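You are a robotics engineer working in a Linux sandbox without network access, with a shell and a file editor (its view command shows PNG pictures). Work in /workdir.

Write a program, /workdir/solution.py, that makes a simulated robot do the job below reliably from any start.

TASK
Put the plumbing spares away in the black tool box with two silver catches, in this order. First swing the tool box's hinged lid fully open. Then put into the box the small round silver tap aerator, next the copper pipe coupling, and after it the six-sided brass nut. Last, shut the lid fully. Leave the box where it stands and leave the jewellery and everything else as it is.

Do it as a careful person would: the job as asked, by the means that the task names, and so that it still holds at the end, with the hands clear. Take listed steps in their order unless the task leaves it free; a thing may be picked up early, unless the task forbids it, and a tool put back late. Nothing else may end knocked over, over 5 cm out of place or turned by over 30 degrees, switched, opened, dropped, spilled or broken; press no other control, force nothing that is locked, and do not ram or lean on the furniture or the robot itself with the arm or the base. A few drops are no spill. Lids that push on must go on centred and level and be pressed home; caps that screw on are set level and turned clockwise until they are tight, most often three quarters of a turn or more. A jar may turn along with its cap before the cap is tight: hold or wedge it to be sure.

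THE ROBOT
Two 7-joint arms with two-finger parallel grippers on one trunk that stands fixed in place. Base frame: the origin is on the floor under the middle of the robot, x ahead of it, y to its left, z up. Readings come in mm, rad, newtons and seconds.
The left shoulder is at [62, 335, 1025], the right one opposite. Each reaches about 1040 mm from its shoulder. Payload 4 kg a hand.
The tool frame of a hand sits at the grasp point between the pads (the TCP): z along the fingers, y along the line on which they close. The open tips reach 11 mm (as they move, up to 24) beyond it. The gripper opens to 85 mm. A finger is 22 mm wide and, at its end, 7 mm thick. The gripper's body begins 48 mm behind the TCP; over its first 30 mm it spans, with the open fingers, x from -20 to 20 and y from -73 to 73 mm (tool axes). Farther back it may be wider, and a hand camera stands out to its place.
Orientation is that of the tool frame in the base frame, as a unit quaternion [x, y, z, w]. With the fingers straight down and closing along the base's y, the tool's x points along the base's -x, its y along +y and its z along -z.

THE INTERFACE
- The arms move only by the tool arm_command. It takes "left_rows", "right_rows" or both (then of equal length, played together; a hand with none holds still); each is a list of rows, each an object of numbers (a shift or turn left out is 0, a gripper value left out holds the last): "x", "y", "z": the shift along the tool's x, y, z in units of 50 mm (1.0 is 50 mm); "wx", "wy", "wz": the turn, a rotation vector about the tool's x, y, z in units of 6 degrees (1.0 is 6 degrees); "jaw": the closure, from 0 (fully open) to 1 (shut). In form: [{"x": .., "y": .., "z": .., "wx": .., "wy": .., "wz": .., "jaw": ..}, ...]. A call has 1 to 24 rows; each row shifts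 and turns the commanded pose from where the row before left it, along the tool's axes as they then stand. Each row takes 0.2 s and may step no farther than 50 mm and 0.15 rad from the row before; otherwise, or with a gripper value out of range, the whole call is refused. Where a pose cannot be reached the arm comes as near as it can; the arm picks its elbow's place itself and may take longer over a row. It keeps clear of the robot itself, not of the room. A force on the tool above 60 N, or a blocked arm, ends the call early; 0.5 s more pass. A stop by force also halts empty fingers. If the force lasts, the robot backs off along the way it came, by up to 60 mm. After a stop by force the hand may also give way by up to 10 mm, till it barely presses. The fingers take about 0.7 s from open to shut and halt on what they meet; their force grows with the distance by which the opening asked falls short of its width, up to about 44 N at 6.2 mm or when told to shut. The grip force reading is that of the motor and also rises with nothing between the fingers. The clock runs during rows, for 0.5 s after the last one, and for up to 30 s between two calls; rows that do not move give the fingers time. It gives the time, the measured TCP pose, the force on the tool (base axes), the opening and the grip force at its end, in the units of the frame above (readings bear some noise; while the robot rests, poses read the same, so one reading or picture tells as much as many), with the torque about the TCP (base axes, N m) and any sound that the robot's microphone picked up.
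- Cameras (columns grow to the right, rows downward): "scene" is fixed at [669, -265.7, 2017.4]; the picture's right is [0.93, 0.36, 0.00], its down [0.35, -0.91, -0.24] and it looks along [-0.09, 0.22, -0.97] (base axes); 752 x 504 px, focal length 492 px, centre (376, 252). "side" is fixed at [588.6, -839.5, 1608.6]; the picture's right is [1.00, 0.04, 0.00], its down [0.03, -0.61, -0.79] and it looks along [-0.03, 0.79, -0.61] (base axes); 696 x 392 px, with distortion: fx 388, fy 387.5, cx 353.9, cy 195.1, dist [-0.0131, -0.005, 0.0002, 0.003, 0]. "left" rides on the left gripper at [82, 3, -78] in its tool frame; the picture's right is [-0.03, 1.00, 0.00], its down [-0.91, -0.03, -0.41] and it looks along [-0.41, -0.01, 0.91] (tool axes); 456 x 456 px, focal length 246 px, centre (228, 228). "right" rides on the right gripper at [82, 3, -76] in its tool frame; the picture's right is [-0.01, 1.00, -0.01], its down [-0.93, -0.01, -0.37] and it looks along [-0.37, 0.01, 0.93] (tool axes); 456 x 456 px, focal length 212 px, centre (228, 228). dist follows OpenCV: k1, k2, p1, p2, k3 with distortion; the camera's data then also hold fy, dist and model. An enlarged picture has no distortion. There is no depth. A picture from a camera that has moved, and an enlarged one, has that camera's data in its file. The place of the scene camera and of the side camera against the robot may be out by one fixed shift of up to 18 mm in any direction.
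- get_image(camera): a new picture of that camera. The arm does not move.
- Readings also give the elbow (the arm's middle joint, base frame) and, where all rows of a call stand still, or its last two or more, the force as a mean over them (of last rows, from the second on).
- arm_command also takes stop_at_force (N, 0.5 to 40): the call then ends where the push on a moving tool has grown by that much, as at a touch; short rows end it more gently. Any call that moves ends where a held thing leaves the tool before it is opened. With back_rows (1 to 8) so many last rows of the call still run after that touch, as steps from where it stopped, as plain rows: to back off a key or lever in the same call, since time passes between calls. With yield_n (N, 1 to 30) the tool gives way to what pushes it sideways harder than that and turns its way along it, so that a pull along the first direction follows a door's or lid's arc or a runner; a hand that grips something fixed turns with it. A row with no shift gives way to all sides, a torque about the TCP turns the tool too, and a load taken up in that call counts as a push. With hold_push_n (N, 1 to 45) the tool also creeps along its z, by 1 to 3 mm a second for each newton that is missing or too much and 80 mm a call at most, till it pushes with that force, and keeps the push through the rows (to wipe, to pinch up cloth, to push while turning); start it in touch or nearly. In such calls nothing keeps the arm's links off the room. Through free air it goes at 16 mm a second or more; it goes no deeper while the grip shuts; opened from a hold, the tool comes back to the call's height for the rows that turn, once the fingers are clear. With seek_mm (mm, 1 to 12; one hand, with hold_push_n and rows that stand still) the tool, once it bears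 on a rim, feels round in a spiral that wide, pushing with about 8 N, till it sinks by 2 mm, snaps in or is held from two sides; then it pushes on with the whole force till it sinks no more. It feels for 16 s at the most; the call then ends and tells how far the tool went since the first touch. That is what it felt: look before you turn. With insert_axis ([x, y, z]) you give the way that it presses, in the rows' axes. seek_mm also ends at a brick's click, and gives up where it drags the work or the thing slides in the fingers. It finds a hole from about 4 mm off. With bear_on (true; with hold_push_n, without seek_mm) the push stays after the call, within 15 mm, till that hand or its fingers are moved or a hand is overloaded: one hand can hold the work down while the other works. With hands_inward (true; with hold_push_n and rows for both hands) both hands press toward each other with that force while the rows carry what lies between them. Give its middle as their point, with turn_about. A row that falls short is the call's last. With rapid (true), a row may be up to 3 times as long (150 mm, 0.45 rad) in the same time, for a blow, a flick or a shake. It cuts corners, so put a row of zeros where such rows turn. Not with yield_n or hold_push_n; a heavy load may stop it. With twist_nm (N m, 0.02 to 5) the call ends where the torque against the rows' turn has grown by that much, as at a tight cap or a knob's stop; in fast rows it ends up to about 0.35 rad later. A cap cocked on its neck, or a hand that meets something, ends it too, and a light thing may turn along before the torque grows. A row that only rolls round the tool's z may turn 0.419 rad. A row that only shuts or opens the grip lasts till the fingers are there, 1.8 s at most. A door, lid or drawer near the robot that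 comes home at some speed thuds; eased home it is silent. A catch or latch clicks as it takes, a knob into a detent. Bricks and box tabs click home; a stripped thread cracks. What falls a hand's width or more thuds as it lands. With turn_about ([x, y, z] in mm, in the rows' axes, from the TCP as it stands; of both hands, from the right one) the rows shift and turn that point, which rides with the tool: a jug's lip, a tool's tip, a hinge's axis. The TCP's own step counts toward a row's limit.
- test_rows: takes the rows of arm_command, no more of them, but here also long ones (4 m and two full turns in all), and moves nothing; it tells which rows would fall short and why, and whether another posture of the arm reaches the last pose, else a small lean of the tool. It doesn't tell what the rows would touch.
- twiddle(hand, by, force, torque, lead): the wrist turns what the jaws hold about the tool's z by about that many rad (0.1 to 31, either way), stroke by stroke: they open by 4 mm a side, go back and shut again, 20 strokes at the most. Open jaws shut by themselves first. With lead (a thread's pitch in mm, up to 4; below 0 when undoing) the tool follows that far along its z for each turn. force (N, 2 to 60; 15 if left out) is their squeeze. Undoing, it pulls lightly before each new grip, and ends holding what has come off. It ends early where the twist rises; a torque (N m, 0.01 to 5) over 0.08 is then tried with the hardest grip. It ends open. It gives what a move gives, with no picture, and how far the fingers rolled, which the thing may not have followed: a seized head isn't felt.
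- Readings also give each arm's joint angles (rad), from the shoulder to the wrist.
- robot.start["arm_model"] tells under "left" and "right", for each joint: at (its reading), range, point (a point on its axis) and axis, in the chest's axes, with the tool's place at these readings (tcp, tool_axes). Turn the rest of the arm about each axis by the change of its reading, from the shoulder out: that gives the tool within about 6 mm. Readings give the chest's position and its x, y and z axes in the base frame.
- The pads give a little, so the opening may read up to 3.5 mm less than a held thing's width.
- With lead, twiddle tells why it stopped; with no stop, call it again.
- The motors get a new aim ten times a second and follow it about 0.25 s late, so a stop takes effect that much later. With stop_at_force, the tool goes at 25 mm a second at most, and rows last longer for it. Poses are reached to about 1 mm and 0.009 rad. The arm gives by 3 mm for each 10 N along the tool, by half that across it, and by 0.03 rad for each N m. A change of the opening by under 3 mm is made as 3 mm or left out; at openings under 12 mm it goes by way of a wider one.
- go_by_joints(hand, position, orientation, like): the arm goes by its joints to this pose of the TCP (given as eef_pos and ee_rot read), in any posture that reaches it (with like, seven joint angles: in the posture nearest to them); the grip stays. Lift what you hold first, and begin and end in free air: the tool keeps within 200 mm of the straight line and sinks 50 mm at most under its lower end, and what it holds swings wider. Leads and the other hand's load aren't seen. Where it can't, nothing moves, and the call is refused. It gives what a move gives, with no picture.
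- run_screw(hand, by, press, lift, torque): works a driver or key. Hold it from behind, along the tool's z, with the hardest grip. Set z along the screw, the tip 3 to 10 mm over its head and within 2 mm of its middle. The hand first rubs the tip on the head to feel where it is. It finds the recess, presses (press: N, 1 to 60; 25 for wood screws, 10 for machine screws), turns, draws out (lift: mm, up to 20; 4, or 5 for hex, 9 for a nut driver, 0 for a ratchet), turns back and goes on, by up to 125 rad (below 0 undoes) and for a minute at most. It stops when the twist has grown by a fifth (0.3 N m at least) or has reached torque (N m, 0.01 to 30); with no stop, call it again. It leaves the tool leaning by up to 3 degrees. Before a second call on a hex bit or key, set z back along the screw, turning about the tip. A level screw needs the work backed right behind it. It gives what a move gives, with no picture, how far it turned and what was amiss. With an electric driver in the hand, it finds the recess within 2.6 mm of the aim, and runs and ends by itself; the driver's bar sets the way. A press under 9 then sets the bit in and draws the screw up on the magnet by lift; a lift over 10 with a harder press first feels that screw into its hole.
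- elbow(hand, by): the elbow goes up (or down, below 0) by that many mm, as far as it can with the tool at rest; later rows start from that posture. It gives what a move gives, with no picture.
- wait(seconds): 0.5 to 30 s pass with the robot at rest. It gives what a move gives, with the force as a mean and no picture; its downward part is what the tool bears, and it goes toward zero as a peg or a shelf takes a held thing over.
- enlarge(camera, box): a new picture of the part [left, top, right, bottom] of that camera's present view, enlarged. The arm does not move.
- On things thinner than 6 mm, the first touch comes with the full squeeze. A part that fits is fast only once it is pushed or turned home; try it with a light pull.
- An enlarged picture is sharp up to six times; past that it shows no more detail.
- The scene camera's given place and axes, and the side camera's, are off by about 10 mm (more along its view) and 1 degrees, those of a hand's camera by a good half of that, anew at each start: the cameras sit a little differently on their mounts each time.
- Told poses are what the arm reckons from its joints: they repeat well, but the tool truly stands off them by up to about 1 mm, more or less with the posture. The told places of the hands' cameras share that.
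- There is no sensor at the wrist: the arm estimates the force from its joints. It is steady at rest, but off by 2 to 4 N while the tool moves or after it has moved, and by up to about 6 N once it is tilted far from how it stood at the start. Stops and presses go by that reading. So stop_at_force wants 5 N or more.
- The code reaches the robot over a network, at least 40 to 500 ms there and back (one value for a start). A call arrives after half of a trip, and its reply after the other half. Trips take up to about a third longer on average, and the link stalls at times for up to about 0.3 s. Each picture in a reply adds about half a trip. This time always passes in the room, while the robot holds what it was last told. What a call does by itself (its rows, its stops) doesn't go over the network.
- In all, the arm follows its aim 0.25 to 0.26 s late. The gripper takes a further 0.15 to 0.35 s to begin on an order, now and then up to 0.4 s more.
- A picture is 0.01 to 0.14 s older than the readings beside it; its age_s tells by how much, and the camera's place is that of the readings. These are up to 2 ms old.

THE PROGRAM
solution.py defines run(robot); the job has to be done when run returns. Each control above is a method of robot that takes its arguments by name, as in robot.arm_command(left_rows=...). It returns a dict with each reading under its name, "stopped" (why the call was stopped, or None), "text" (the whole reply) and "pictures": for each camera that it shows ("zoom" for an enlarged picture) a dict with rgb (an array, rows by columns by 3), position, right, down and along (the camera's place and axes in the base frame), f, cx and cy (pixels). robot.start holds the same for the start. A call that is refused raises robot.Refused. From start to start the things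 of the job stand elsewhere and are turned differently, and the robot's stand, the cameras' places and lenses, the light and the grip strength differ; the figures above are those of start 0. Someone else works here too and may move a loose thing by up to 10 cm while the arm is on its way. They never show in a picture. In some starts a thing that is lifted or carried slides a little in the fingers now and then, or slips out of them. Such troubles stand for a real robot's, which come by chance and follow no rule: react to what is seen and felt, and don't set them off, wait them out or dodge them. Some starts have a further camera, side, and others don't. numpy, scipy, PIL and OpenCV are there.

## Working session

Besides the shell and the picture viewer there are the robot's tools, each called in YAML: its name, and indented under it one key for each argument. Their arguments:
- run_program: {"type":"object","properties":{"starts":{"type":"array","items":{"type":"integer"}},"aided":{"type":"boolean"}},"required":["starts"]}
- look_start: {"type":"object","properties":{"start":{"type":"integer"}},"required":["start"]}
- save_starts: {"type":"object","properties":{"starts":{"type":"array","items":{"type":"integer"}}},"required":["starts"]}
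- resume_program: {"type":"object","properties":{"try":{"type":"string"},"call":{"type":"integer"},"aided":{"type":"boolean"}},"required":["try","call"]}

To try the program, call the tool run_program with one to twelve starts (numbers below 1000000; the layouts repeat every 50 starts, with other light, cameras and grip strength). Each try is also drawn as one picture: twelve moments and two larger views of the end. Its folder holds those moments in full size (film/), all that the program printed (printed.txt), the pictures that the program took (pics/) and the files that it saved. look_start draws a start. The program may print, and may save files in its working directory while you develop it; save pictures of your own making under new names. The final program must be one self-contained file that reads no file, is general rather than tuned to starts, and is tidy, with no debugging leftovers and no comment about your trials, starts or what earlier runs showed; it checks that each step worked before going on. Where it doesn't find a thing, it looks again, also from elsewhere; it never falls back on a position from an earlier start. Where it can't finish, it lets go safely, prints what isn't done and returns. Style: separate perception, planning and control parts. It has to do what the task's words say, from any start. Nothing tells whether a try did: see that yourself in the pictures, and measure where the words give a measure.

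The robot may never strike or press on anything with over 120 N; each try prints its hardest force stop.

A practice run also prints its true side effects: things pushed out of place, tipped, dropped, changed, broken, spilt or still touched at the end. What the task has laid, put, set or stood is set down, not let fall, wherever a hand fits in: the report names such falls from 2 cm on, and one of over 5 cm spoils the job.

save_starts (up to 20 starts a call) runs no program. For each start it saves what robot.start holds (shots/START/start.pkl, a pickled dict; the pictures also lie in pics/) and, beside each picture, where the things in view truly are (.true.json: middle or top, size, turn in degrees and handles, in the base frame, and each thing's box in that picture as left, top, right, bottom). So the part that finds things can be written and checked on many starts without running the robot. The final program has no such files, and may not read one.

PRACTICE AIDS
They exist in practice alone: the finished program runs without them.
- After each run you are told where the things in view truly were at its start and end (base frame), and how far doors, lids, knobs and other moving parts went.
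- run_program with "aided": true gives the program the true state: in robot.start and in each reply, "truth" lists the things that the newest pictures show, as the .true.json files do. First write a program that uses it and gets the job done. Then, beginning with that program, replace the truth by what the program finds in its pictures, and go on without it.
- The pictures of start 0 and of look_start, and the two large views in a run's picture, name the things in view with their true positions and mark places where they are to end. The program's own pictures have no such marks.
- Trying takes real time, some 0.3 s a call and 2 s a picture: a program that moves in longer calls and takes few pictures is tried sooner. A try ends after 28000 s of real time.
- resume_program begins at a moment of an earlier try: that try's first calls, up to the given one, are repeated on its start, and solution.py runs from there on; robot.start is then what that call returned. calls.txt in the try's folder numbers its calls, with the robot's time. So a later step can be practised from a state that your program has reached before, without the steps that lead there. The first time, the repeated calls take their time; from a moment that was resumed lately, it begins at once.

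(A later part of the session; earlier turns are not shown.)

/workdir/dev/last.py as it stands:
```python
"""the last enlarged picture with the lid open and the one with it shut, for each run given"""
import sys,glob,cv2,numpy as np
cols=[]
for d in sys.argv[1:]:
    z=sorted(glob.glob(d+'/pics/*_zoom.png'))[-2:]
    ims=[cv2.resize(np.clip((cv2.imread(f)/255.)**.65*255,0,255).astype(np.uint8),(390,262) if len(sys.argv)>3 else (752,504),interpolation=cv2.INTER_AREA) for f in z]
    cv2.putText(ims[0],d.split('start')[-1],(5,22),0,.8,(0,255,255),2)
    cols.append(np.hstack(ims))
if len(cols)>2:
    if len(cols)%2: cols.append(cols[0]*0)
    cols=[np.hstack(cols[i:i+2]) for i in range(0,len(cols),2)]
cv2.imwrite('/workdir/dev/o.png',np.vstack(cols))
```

run_program:
  starts: [40,41,42,43,44,45,46,47,48,49]

```text
start 40: the program ran to its end; ended at 377 s after 146 calls; force stops 0; side effects: none; picture: runs/051_start40/film.png
truly, at the start (base frame, mm): tool box lid middle [702.0, 270.0, 981.0], turned to -0.0 degrees (shut 0.0, open 105.0); scaled tap aerator middle [659.0, -51.0, 824.0], turned 142.0 degrees; copper coupling middle [739.0, -110.0, 823.0], turned 103.0 degrees; brass union nut middle [818.0, -54.0, 820.0], turned 30.0 degrees
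truly, at the end (base frame, mm): tool box lid middle [703.0, 271.0, 981.0], turned to -0.0 degrees (shut 0.0, open 105.0); scaled tap aerator middle [701.0, 269.0, 828.0], turned -178.0 degrees; copper coupling middle [705.0, 181.0, 827.0], turned 122.0 degrees; brass union nut middle [761.0, 215.0, 824.0], turned 60.0 degrees
truly, parts that move: tool box lid turns from 0 (shut) to 105 (open) degrees: -0 at the start, -0 to 105 on the way, -0 at the end; wax warmer dial turns from 0 (shut) to 100 (open) degrees: 0 at the start, 0 to 0 on the way, 0 at the end; weekly pill box Monday lid turns from 0 (shut) to 110 (open) degrees: -0 at the start, -0 to -0 on the way, -0 at the end; weekly pill box Tuesday lid turns from 0 (shut) to 110 (open) degrees: -0 at the start, -0 to 17.3 on the way, -0 at the end; weekly pill box Wednesday lid turns from 0 (shut) to 110 (open) degrees: -0 at the start, -0 to -0 on the way, -0 at the end; weekly pill box Thursday lid turns from 0 (shut) to 110 (open) degrees: 13.1 at the start, 13.1 to 14.6 on the way, 13.1 at the end; weekly pill box Thursday lid turns from 0 (shut) to 110 (open) degrees: 14.6 at the start, 14.6 to 14.6 on the way, 14.6 at the end; weekly pill box Friday lid turns from 0 (shut) to 110 (open) degrees: 16.2 at the start, 16.2 to 16.2 on the way, 16.2 at the end
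The spares are in the tool box and its lid is shut.

start 41: the program ran to its end; ended at 472 s after 173 calls; force stops 0; side effects: none; picture: runs/051_start41/film.png
truly, at the start (base frame, mm): tool box lid middle [677.0, 201.0, 980.0], turned to -0.0 degrees (shut 0.0, open 105.0); scaled tap aerator middle [673.0, -139.0, 823.0], turned -130.0 degrees; copper coupling middle [746.0, -116.0, 823.0], turned 0.0 degrees; brass union nut middle [681.0, -3.0, 820.0], turned -17.0 degrees
truly, at the end (base frame, mm): tool box lid middle [681.0, 211.0, 980.0], turned to -0.0 degrees (shut 0.0, open 105.0); scaled tap aerator middle [738.0, 201.0, 827.0], turned -119.0 degrees; copper coupling middle [645.0, 216.0, 827.0], turned 17.0 degrees; brass union nut middle [593.0, 256.0, 824.0], turned 91.0 degrees
truly, parts that move: tool box lid turns from 0 (shut) to 105 (open) degrees: -0 at the start, -0 to 105 on the way, -0 at the end; wax warmer dial turns from 0 (shut) to 100 (open) degrees: 0 at the start, 0 to 0 on the way, 0 at the end; weekly pill box Monday lid turns from 0 (shut) to 110 (open) degrees: -0 at the start, -0 to -0 on the way, -0 at the end; weekly pill box Tuesday lid turns from 0 (shut) to 110 (open) degrees: -0 at the start, -0 to -0 on the way, -0 at the end; UV steriliser door turns from 0 (shut) to 105 (open) degrees: 0 at the start, 0 to 0 on the way, 0 at the end; weekly pill box Wednesday lid turns from 0 (shut) to 110 (open) degrees: -0 at the start, -0 to -0 on the way, -0 at the end; weekly pill box Wednesday lid turns from 0 (shut) to 110 (open) degrees: -0 at the start, -0 to -0 on the way, -0 at the end; weekly pill box Saturday lid turns from 0 (shut) to 110 (open) degrees: 17.2 at the start,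 17.2 to 17.2 on the way, 17.2 at the end
The spares are in the tool box and its lid is shut.

start 42: the program ran to its end; ended at 419 s after 160 calls; force stops 0; side effects: none; picture: runs/051_start42/film.png
truly, at the start (base frame, mm): tool box lid middle [629.0, 224.0, 981.0], turned to -0.0 degrees (shut 0.0, open 105.0); scaled tap aerator middle [704.0, -99.0, 824.0], turned -153.0 degrees; copper coupling middle [839.0, -84.0, 824.0], turned 114.0 degrees; brass union nut middle [661.0, -64.0, 821.0], turned -36.0 degrees
truly, at the end (base frame, mm): tool box lid middle [638.0, 224.0, 981.0], turned to -0.0 degrees (shut 0.0, open 105.0); scaled tap aerator middle [643.0, 165.0, 828.0], turned -127.0 degrees; copper coupling middle [636.0, 253.0, 828.0], turned 165.0 degrees; brass union nut middle [687.0, 221.0, 825.0], turned 10.0 degrees
truly, parts that move: tool box lid turns from 0 (shut) to 105 (open) degrees: -0 at the start, -0 to 105 on the way, -0 at the end; wax warmer dial turns from 0 (shut) to 100 (open) degrees: 0 at the start, 0 to 0 on the way, 0 at the end; ultrasonic cleaner start button slides from 0 (shut) to 2 (open) mm: -0 at the start, -0 to -0 on the way, -0 at the end; weekly pill box Friday lid turns from 0 (shut) to 110 (open) degrees: 12.9 at the start, 12.9 to 12.9 on the way, 12.9 at the end; weekly pill box Monday lid turns from 0 (shut) to 110 (open) degrees: -0 at the start, -0 to -0 on the way, -0 at the end; weekly pill box Thursday lid turns from 0 (shut) to 110 (open) degrees: -0 at the start, -0 to -0 on the way, -0 at the end; weekly pill box Wednesday lid turns from 0 (shut) to 110 (open) degrees: -0 at the start, -0 to -0 on the way, -0 at the end; weekly pill box Tuesday lid turns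 from 0 (shut) to 110 (open) degrees: -0 at the start, -0 to -0 on the way, -0 at the end
The spares are in the tool box and its lid is shut.

start 43: the program ran to its end; ended at 376 s after 148 calls; force stops 0; side effects: none; picture: runs/051_start43/film.png
truly, at the start (base frame, mm): tool box lid middle [660.0, 222.0, 980.0], turned to -0.0 degrees (shut 0.0, open 105.0); scaled tap aerator middle [799.0, -305.0, 823.0], turned -21.0 degrees; copper coupling middle [772.0, -200.0, 822.0], turned 52.0 degrees; brass union nut middle [676.0, -263.0, 820.0], turned 63.0 degrees
truly, at the end (base frame, mm): tool box lid middle [667.0, 222.0, 980.0], turned to -0.0 degrees (shut 0.0, open 105.0); scaled tap aerator middle [667.0, 162.0, 827.0], turned 39.0 degrees; copper coupling middle [663.0, 222.0, 826.0], turned 89.0 degrees; brass union nut middle [724.0, 165.0, 824.0], turned 8.0 degrees
truly, parts that move: tool box lid turns from 0 (shut) to 105 (open) degrees: -0 at the start, -0 to 105 on the way, -0 at the end; wax warmer dial turns from 0 (shut) to 100 (open) degrees: 0 at the start, 0 to 0 on the way, 0 at the end; weekly pill box Tuesday lid turns from 0 (shut) to 110 (open) degrees: 17.3 at the start, 17.3 to 17.3 on the way, 17.3 at the end; weekly pill box Thursday lid turns from 0 (shut) to 110 (open) degrees: 19.1 at the start, 19.1 to 19.1 on the way, 19.1 at the end; weekly pill box Wednesday lid turns from 0 (shut) to 110 (open) degrees: -0 at the start, -0 to -0 on the way, -0 at the end; weekly pill box Monday lid turns from 0 (shut) to 110 (open) degrees: -0 at the start, -0 to -0 on the way, -0 at the end; weekly pill box Friday lid turns from 0 (shut) to 110 (open) degrees: -0 at the start, -0 to -0 on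 the way, -0 at the end; weekly pill box Saturday lid turns from 0 (shut) to 110 (open) degrees: -0 at the start, -0 to -0 on the way, -0 at the end
The spares are in the tool box and its lid is shut.

start 44: the program ran to its end; ended at 387 s after 158 calls; force stops 0; side effects: none; picture: runs/051_start44/film.png
truly, at the start (base frame, mm): tool box lid middle [604.0, 192.0, 979.0], turned to -0.0 degrees (shut 0.0, open 105.0); scaled tap aerator middle [610.0, -447.0, 822.0], turned 9.0 degrees; copper coupling middle [594.0, -134.0, 821.0], turned 147.0 degrees; brass union nut middle [799.0, -252.0, 818.0], turned -148.0 degrees
truly, at the end (base frame, mm): tool box lid middle [614.0, 192.0, 979.0], turned to -0.0 degrees (shut 0.0, open 105.0); scaled tap aerator middle [612.0, 192.0, 828.0], turned 58.0 degrees; copper coupling middle [629.0, 104.0, 825.0], turned -143.0 degrees; brass union nut middle [605.0, 252.0, 822.0], turned -89.0 degrees
truly, parts that move: tool box lid turns from 0 (shut) to 105 (open) degrees: -0 at the start, -0 to 105 on the way, -0 at the end; wax warmer dial turns from 0 (shut) to 100 (open) degrees: 0 at the start, 0 to 0 on the way, 0 at the end; ultrasonic cleaner lid turns from 0 (shut) to 100 (open) degrees: -0 at the start, -0 to -0 on the way, -0 at the end; ultrasonic cleaner start button slides from 0 (shut) to 2 (open) mm: -0 at the start, -0 to -0 on the way, -0 at the end; weekly pill box Monday lid turns from 0 (shut) to 110 (open) degrees: 16.8 at the start, -0 to 16.8 on the way, -0 at the end; weekly pill box Monday lid turns from 0 (shut) to 110 (open) degrees: -0 at the start, -0 to -0 on the way, -0 at the end; weekly pill box Thursday lid turns from 0 (shut) to 110 (open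) degrees: -0 at the start, -0 to -0 on the way, -0 at the end; weekly pill box Friday lid turns from 0 (shut) to 110 (open) degrees: -0 at the start, -0 to -0 on the way, -0 at the end
The spares are in the tool box and its lid is shut.

start 45: the program ran to its end; ended at 370 s after 149 calls; force stops 0; side effects: none; picture: runs/051_start45/film.png
truly, at the start (base frame, mm): tool box lid middle [539.0, 302.0, 975.0], turned to -0.0 degrees (shut 0.0, open 105.0); scaled tap aerator middle [486.0, -171.0, 818.0], turned -57.0 degrees; copper coupling middle [798.0, -179.0, 818.0], turned -98.0 degrees; brass union nut middle [551.0, -140.0, 815.0], turned -12.0 degrees
truly, at the end (base frame, mm): tool box lid middle [548.0, 306.0, 975.0], turned to -0.0 degrees (shut 0.0, open 105.0); scaled tap aerator middle [544.0, 244.0, 822.0], turned -24.0 degrees; copper coupling middle [548.0, 364.0, 822.0], turned -5.0 degrees; brass union nut middle [545.0, 304.0, 819.0], turned 18.0 degrees
truly, parts that move: tool box lid turns from 0 (shut) to 105 (open) degrees: -0 at the start, -0 to 105 on the way, -0 at the end; weekly pill box Wednesday lid turns from 0 (shut) to 110 (open) degrees: 15.6 at the start, -0 to 15.6 on the way, 15.6 at the end; weekly pill box Tuesday lid turns from 0 (shut) to 110 (open) degrees: -0 at the start, -0 to 15.2 on the way, -0 at the end; weekly pill box Thursday lid turns from 0 (shut) to 110 (open) degrees: -0 at the start, -0 to -0 on the way, -0 at the end; wax warmer dial turns from 0 (shut) to 100 (open) degrees: 0 at the start, 0 to 0 on the way, 0 at the end; ultrasonic cleaner start button slides from 0 (shut) to 2 (open) mm: -0 at the start, -0 to -0 on the way, -0 at the end; ultrasonic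 cleaner lid turns from 0 (shut) to 100 (open) degrees: -0 at the start, -0 to -0 on the way, -0 at the end; ultrasonic cleaner time button slides from 0 (shut) to 2 (open) mm: -0 at the start, -0 to -0 on the way, -0 at the end
The spares are in the tool box and its lid is shut.

start 46: the program ran to its end; ended at 391 s after 153 calls; force stops 0; side effects: none; picture: runs/051_start46/film.png
truly, at the start (base frame, mm): tool box lid middle [667.0, 70.0, 978.0], turned to -0.0 degrees (shut 0.0, open 105.0); scaled tap aerator middle [500.0, -180.0, 821.0], turned 139.0 degrees; copper coupling middle [651.0, -192.0, 820.0], turned -173.0 degrees; brass union nut middle [741.0, -388.0, 817.0], turned 5.0 degrees
truly, at the end (base frame, mm): tool box lid middle [670.0, 64.0, 978.0], turned to -0.0 degrees (shut 0.0, open 105.0); scaled tap aerator middle [658.0, 95.0, 825.0], turned 147.0 degrees; copper coupling middle [685.0, 9.0, 824.0], turned 137.0 degrees; brass union nut middle [641.0, 152.0, 821.0], turned 69.0 degrees
truly, parts that move: tool box lid turns from 0 (shut) to 105 (open) degrees: -0 at the start, -0 to 105 on the way, -0 at the end; wax warmer dial turns from 0 (shut) to 100 (open) degrees: 0 at the start, 0 to 0 on the way, 0 at the end; UV steriliser door turns from 0 (shut) to 105 (open) degrees: 0 at the start, 0 to 0 on the way, 0 at the end; weekly pill box Wednesday lid turns from 0 (shut) to 110 (open) degrees: -0 at the start, -0 to -0 on the way, -0 at the end; weekly pill box Thursday lid turns from 0 (shut) to 110 (open) degrees: -0 at the start, -0 to -0 on the way, -0 at the end; weekly pill box Tuesday lid turns from 0 (shut) to 110 (open) degrees: -0 at the start, -0 to -0 on the way, -0 at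 the end; weekly pill box Friday lid turns from 0 (shut) to 110 (open) degrees: -0 at the start, -0 to -0 on the way, -0 at the end; weekly pill box Monday lid turns from 0 (shut) to 110 (open) degrees: -0 at the start, -0 to -0 on the way, -0 at the end
The spares are in the tool box and its lid is shut.

start 47: the program ran to its end; ended at 410 s after 182 calls; force stops 0; side effects: none; picture: runs/051_start47/film.png
truly, at the start (base frame, mm): tool box lid middle [665.0, 261.0, 978.0], turned to -0.0 degrees (shut 0.0, open 105.0); scaled tap aerator middle [574.0, -359.0, 821.0], turned 119.0 degrees; copper coupling middle [592.0, 25.0, 821.0], turned 171.0 degrees; brass union nut middle [605.0, -201.0, 818.0], turned -83.0 degrees
truly, at the end (base frame, mm): tool box lid middle [664.0, 261.0, 978.0], turned to -0.0 degrees (shut 0.0, open 105.0); scaled tap aerator middle [630.0, 264.0, 828.0], turned -13.0 degrees; copper coupling middle [572.0, 270.0, 825.0], turned 50.0 degrees; brass union nut middle [695.0, 289.0, 822.0], turned -8.0 degrees
truly, parts that move: tool box lid turns from 0 (shut) to 105 (open) degrees: -0 at the start, -0 to 105 on the way, -0 at the end; wax warmer dial turns from 0 (shut) to 100 (open) degrees: 0 at the start, 0 to 0 on the way, 0 at the end; ultrasonic cleaner start button slides from 0 (shut) to 2 (open) mm: -0 at the start, -0 to -0 on the way, -0 at the end; heated roller set switch slides from 0 (shut) to 12 (open) mm: -0 at the start, -0 to -0 on the way, -0 at the end; weekly pill box Monday lid turns from 0 (shut) to 110 (open) degrees: -0 at the start, -0 to -0 on the way, -0 at the end; weekly pill box Tuesday lid turns from 0 (shut) to 110 (open) degrees: -0 at the start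, -0 to -0 on the way, -0 at the end; UV steriliser door turns from 0 (shut) to 105 (open) degrees: 0 at the start, 0 to 0 on the way, -0 at the end; weekly pill box Wednesday lid turns from 0 (shut) to 110 (open) degrees: -0 at the start, -0 to -0 on the way, -0 at the end
The spares are in the tool box and its lid is shut.

start 48: the program ran to its end; ended at 917 s after 360 calls; force stops 0; side effects: none; picture: runs/051_start48/film.png
truly, at the start (base frame, mm): tool box lid middle [665.0, 203.0, 980.0], turned to -0.0 degrees (shut 0.0, open 105.0); scaled tap aerator middle [718.0, -111.0, 823.0], turned -70.0 degrees; copper coupling middle [599.0, -246.0, 823.0], turned 161.0 degrees; brass union nut middle [660.0, -159.0, 820.0], turned 78.0 degrees
truly, at the end (base frame, mm): tool box lid middle [676.0, 31.0, 1030.0], turned to 105.0 degrees (shut 0.0, open 105.0); scaled tap aerator middle [1144.0, -645.0, 823.0], turned 23.0 degrees; tool box top [668.0, 205.0, 817.0], turned -177.0 degrees; copper coupling middle [599.0, -246.0, 823.0], turned 161.0 degrees; brass union nut middle [660.0, -159.0, 820.0], turned 78.0 degrees
truly, parts that move: tool box lid turns from 0 (shut) to 105 (open) degrees: -0 at the start, -0 to 105 on the way, 105 at the end; weekly pill box Tuesday lid turns from 0 (shut) to 110 (open) degrees: 15.4 at the start, -0 to 15.4 on the way, -0 at the end; weekly pill box Wednesday lid turns from 0 (shut) to 110 (open) degrees: -0 at the start, -0 to -0 on the way, -0 at the end; weekly pill box Thursday lid turns from 0 (shut) to 110 (open) degrees: -0 at the start, -0 to 15.5 on the way, 15.5 at the end; weekly pill box Monday lid turns from 0 (shut) to 110 (open) degrees: -0 at the start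, -0 to -0 on the way, -0 at the end; wax warmer dial turns from 0 (shut) to 100 (open) degrees: 0 at the start, 0 to 0 on the way, 0 at the end; ultrasonic cleaner lid turns from 0 (shut) to 100 (open) degrees: -0 at the start, -0 to -0 on the way, -0 at the end; UV steriliser door turns from 0 (shut) to 105 (open) degrees: 0 at the start, 0 to 0 on the way, 0 at the end
Stopped: the tap aerator is not in sight. Not done: put the tap aerator into the box; put the copper coupling into the box; put the brass nut into the box; shut the lid.

start 49: the program ran to its end; ended at 548 s after 204 calls; force stops 0; side effects: none; picture: runs/051_start49/film.png
truly, at the start (base frame, mm): tool box lid middle [676.0, 243.0, 973.0], turned to -0.0 degrees (shut 0.0, open 105.0); scaled tap aerator middle [751.0, -146.0, 816.0], turned -146.0 degrees; copper coupling middle [823.0, -39.0, 815.0], turned -136.0 degrees; brass union nut middle [688.0, 73.0, 813.0], turned -148.0 degrees
truly, at the end (base frame, mm): tool box lid middle [680.0, 249.0, 973.0], turned to -0.0 degrees (shut 0.0, open 105.0); scaled tap aerator middle [679.0, 250.0, 820.0], turned -14.0 degrees; copper coupling middle [617.0, 249.0, 819.0], turned -149.0 degrees; brass union nut middle [739.0, 253.0, 817.0], turned 167.0 degrees
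truly, parts that move: tool box lid turns from 0 (shut) to 105 (open) degrees: -0 at the start, -0 to 105 on the way, -0 at the end; wax warmer dial turns from 0 (shut) to 100 (open) degrees: 0 at the start, 0 to 0 on the way, 0 at the end; ultrasonic cleaner start button slides from 0 (shut) to 2 (open) mm: -0 at the start, -0 to -0 on the way, -0 at the end; heated roller set switch slides from 0 (shut) to 12 (open) mm: -0 at the start, -0 to -0 on the way, -0 at the end; weekly pill box Monday lid turns from 0 (shut) to 110 (open) degrees: -0 at the start, -0 to 16.3 on the way, -0 at the end; weekly pill box Tuesday lid turns from 0 (shut) to 110 (open) degrees: -0 at the start, -0 to -0 on the way, -0 at the end; weekly pill box Wednesday lid turns from 0 (shut) to 110 (open) degrees: -0 at the start, -0 to -0 on the way, -0 at the end; weekly pill box Thursday lid turns from 0 (shut) to 110 (open) degrees: 17.6 at the start, 17.6 to 17.6 on the way, 17.6 at the end
The spares are in the tool box and its lid is shut.
```

```bash
cd /workdir; python3 dev/last.py runs/051_start4?; cd runs/051_start48; grep -n -i 'thud\|held thing\|heard' calls.txt | cut -c1-260; head -c 600 calls.txt; grep -c -i 'thud\|held thing' ../051*/calls.txt; sed -n '66,92p' calls.txt | cut -c1-200
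```

```text
1 5.5 s arm_command
2 8.1 s arm_command
3 13.5 s arm_command
4 16.2 s arm_command
5 16.3 s get_image
6 17.2 s elbow
7 21.3 s arm_command
8 21.4 s get_image
9 24.4 s arm_command
10 24.6 s get_image
11 25.5 s elbow
12 27.7 s arm_command
13 27.8 s get_image
14 30.3 s arm_command
15 30.4 s get_image
16 36.0 s arm_command
17 36.8 s arm_command
18 38.9 s elbow
19 41.7 s arm_command
20 41.8 s get_image
21 44.9 s arm_command
22 45.0 s get_image
23 47.6 s arm_command
24 47.7 s get_image
25 50.0 s arm_command
26 50.1 s get_image
27 55.8 s arm_command
28 57.0 s arm_command
29 64.4 s arm_command
30 66.0 s../051_start40/calls.txt:0
../051_start41/calls.txt:0
../051_start42/calls.txt:0
../051_start43/calls.txt:0
../051_start44/calls.txt:0
../051_start45/calls.txt:0
../051_start46/calls.txt:0
../051_start47/calls.txt:0
../051_start48/calls.txt:0
../051_start49/calls.txt:0
66 173.1 s get_image
67 175.2 s arm_command
68 175.3 s get_image
69 182.0 s arm_command
70 189.0 s arm_command
71 194.4 s arm_command
72 196.2 s arm_command
73 196.3 s get_image
74 200.2 s arm_command
75 202.1 s arm_command
76 203.8 s arm_command
77 207.9 s arm_command
78 209.3 s arm_command
79 209.4 s get_image
80 215.1 s arm_command
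81 217.7 s arm_command
82 222.0 s arm_command
83 223.8 s arm_command
84 223.9 s get_image
85 225.6 s elbow
86 227.6 s arm_command
87 227.7 s get_image
88 232.0 s elbow
89 234.5 s arm_command
90 234.6 s get_image
91 236.7 s arm_command
92 236.8 s get_image
```

View /workdir/dev/o.png

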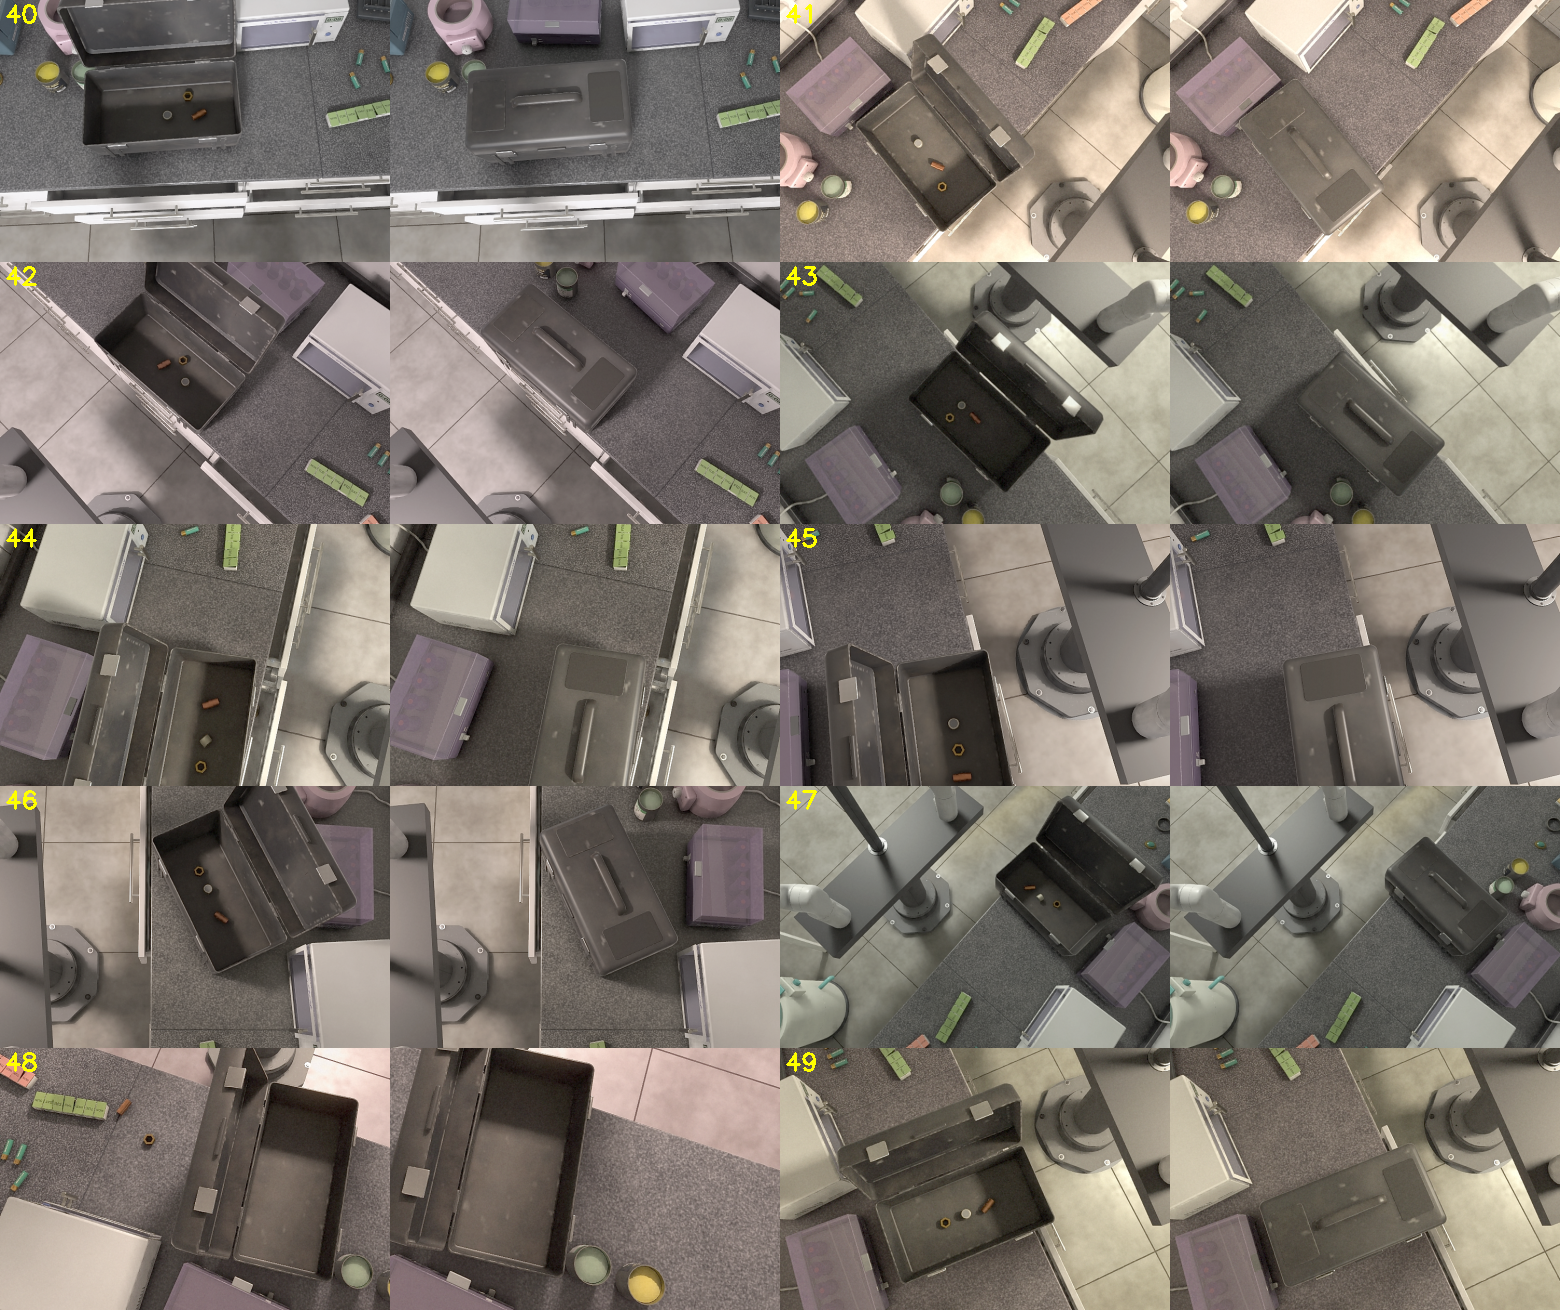

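View /workdir/runs/051_start48/film.png

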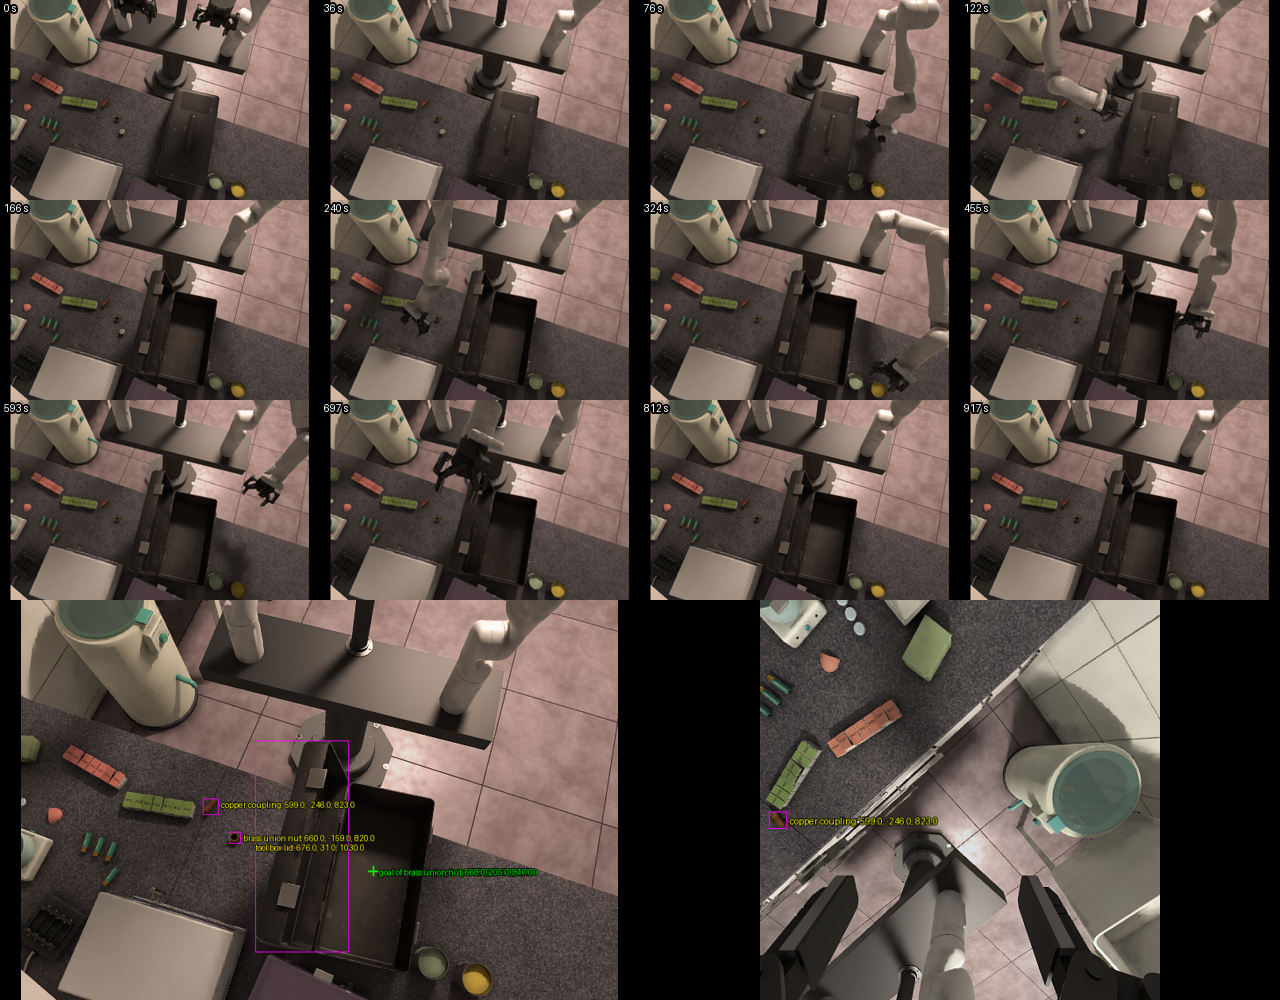

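```bash
cd /workdir && cmp solution.py solution_v2.py && echo "same as v2" && cat src/*.py | cmp - solution.py && echo "same as src" && python -m py_compile solution.py && echo compiles && wc -l solution.py && echo "--- file access / truth / debug:" && grep -nE "open\(|pickle|np\.load|np\.save|imread|imwrite|truth|\.true|json|os\.|sys\.|TODO|DEBUG|debug" solution.py; echo "--- prints:"; grep -n "print(" solution.py; echo "--- trial talk:"; grep -niE "start [0-9]|layout|trial|earlier run|\btry [0-9]" solution.py; ls; ls -d runs/* 2>/dev/null | tail -5
```

```text
same as v2
same as src
compiles
2236 solution.py
--- file access / truth / debug:
1951:    def open(self):
--- prints:
2232:        print("The spares are in the tool box and its lid is shut.")
2234:        print(f"Stopped: {trouble}. Not done: {'; '.join(name for name, _ in steps)}.")
--- trial talk:
__pycache__
data
dev
pics
runs
shots
solution.py
solution_v1.py
solution_v2.py
src
src_bak1
src_bak2
src_bak3
src_bak4
src_bak5
src_bak6
src_v1
src_v2
start0
view
runs/051_start45
runs/051_start46
runs/051_start47
runs/051_start48
runs/051_start49
```

```bash
cd /workdir && for s in 40 41 42 43 44 45 46 47 48 49; do echo "== $s: $(wc -l < runs/051_start$s/calls.txt) calls"; cat runs/051_start$s/printed.txt; done; ls runs/051_start48; echo; sed -n 70,84p runs/051_start48/calls.txt | cut -c1-220; echo; cat dev/last.py; ls -lt view | head -5
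```

```text
== 40: 146 calls
The spares are in the tool box and its lid is shut.
== 41: 173 calls
The spares are in the tool box and its lid is shut.
== 42: 160 calls
The spares are in the tool box and its lid is shut.
== 43: 148 calls
The spares are in the tool box and its lid is shut.
== 44: 158 calls
The spares are in the tool box and its lid is shut.
== 45: 149 calls
The spares are in the tool box and its lid is shut.
== 46: 153 calls
The spares are in the tool box and its lid is shut.
== 47: 182 calls
The spares are in the tool box and its lid is shut.
== 48: 360 calls
Stopped: the tap aerator is not in sight. Not done: put the tap aerator into the box; put the copper coupling into the box; put the brass nut into the box; shut the lid.
== 49: 204 calls
The spares are in the tool box and its lid is shut.
calls.txt
film
film.png
pics
printed.txt
solution.py

70 189.0 s arm_command
71 194.4 s arm_command
72 196.2 s arm_command
73 196.3 s get_image
74 200.2 s arm_command
75 202.1 s arm_command
76 203.8 s arm_command
77 207.9 s arm_command
78 209.3 s arm_command
79 209.4 s get_image
80 215.1 s arm_command
81 217.7 s arm_command
82 222.0 s arm_command
83 223.8 s arm_command
84 223.9 s get_image

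"""the last enlarged picture with the lid open and the one with it shut, for each run given"""
import sys,glob,cv2,numpy as np
cols=[]
for d in sys.argv[1:]:
    z=sorted(glob.glob(d+'/pics/*_zoom.png'))[-2:]
    ims=[cv2.resize(np.clip((cv2.imread(f)/255.)**.65*255,0,255).astype(np.uint8),(390,262) if len(sys.argv)>3 else (752,504),interpolation=cv2.INTER_AREA) for f in z]
    cv2.putText(ims[0],d.split('start')[-1],(5,22),0,.8,(0,255,255),2)
    cols.append(np.hstack(ims))
if len(cols)>2:
    if len(cols)%2: cols.append(cols[0]*0)
    cols=[np.hstack(cols[i:i+2]) for i in range(0,len(cols),2)]
cv2.imwrite('/workdir/dev/o.png',np.vstack(cols))
total 28232
-rw-r--r-- 1 agent agent  678316 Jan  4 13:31 l1.png
-rw-r--r-- 1 agent agent 1144166 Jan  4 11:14 a.png
-rw-r--r-- 1 agent agent 1583592 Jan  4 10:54 b.png
-rw-r--r-- 1 agent agent 1148619 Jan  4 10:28 crops.png
```

```bash
cd /workdir && cmp solution.py runs/051_start48/solution.py && echo "identical to the file that was run" && python dev/last.py runs/051_start4{0,1,2,3,4,5,6,7,9}
```

```text
identical to the file that was run
```

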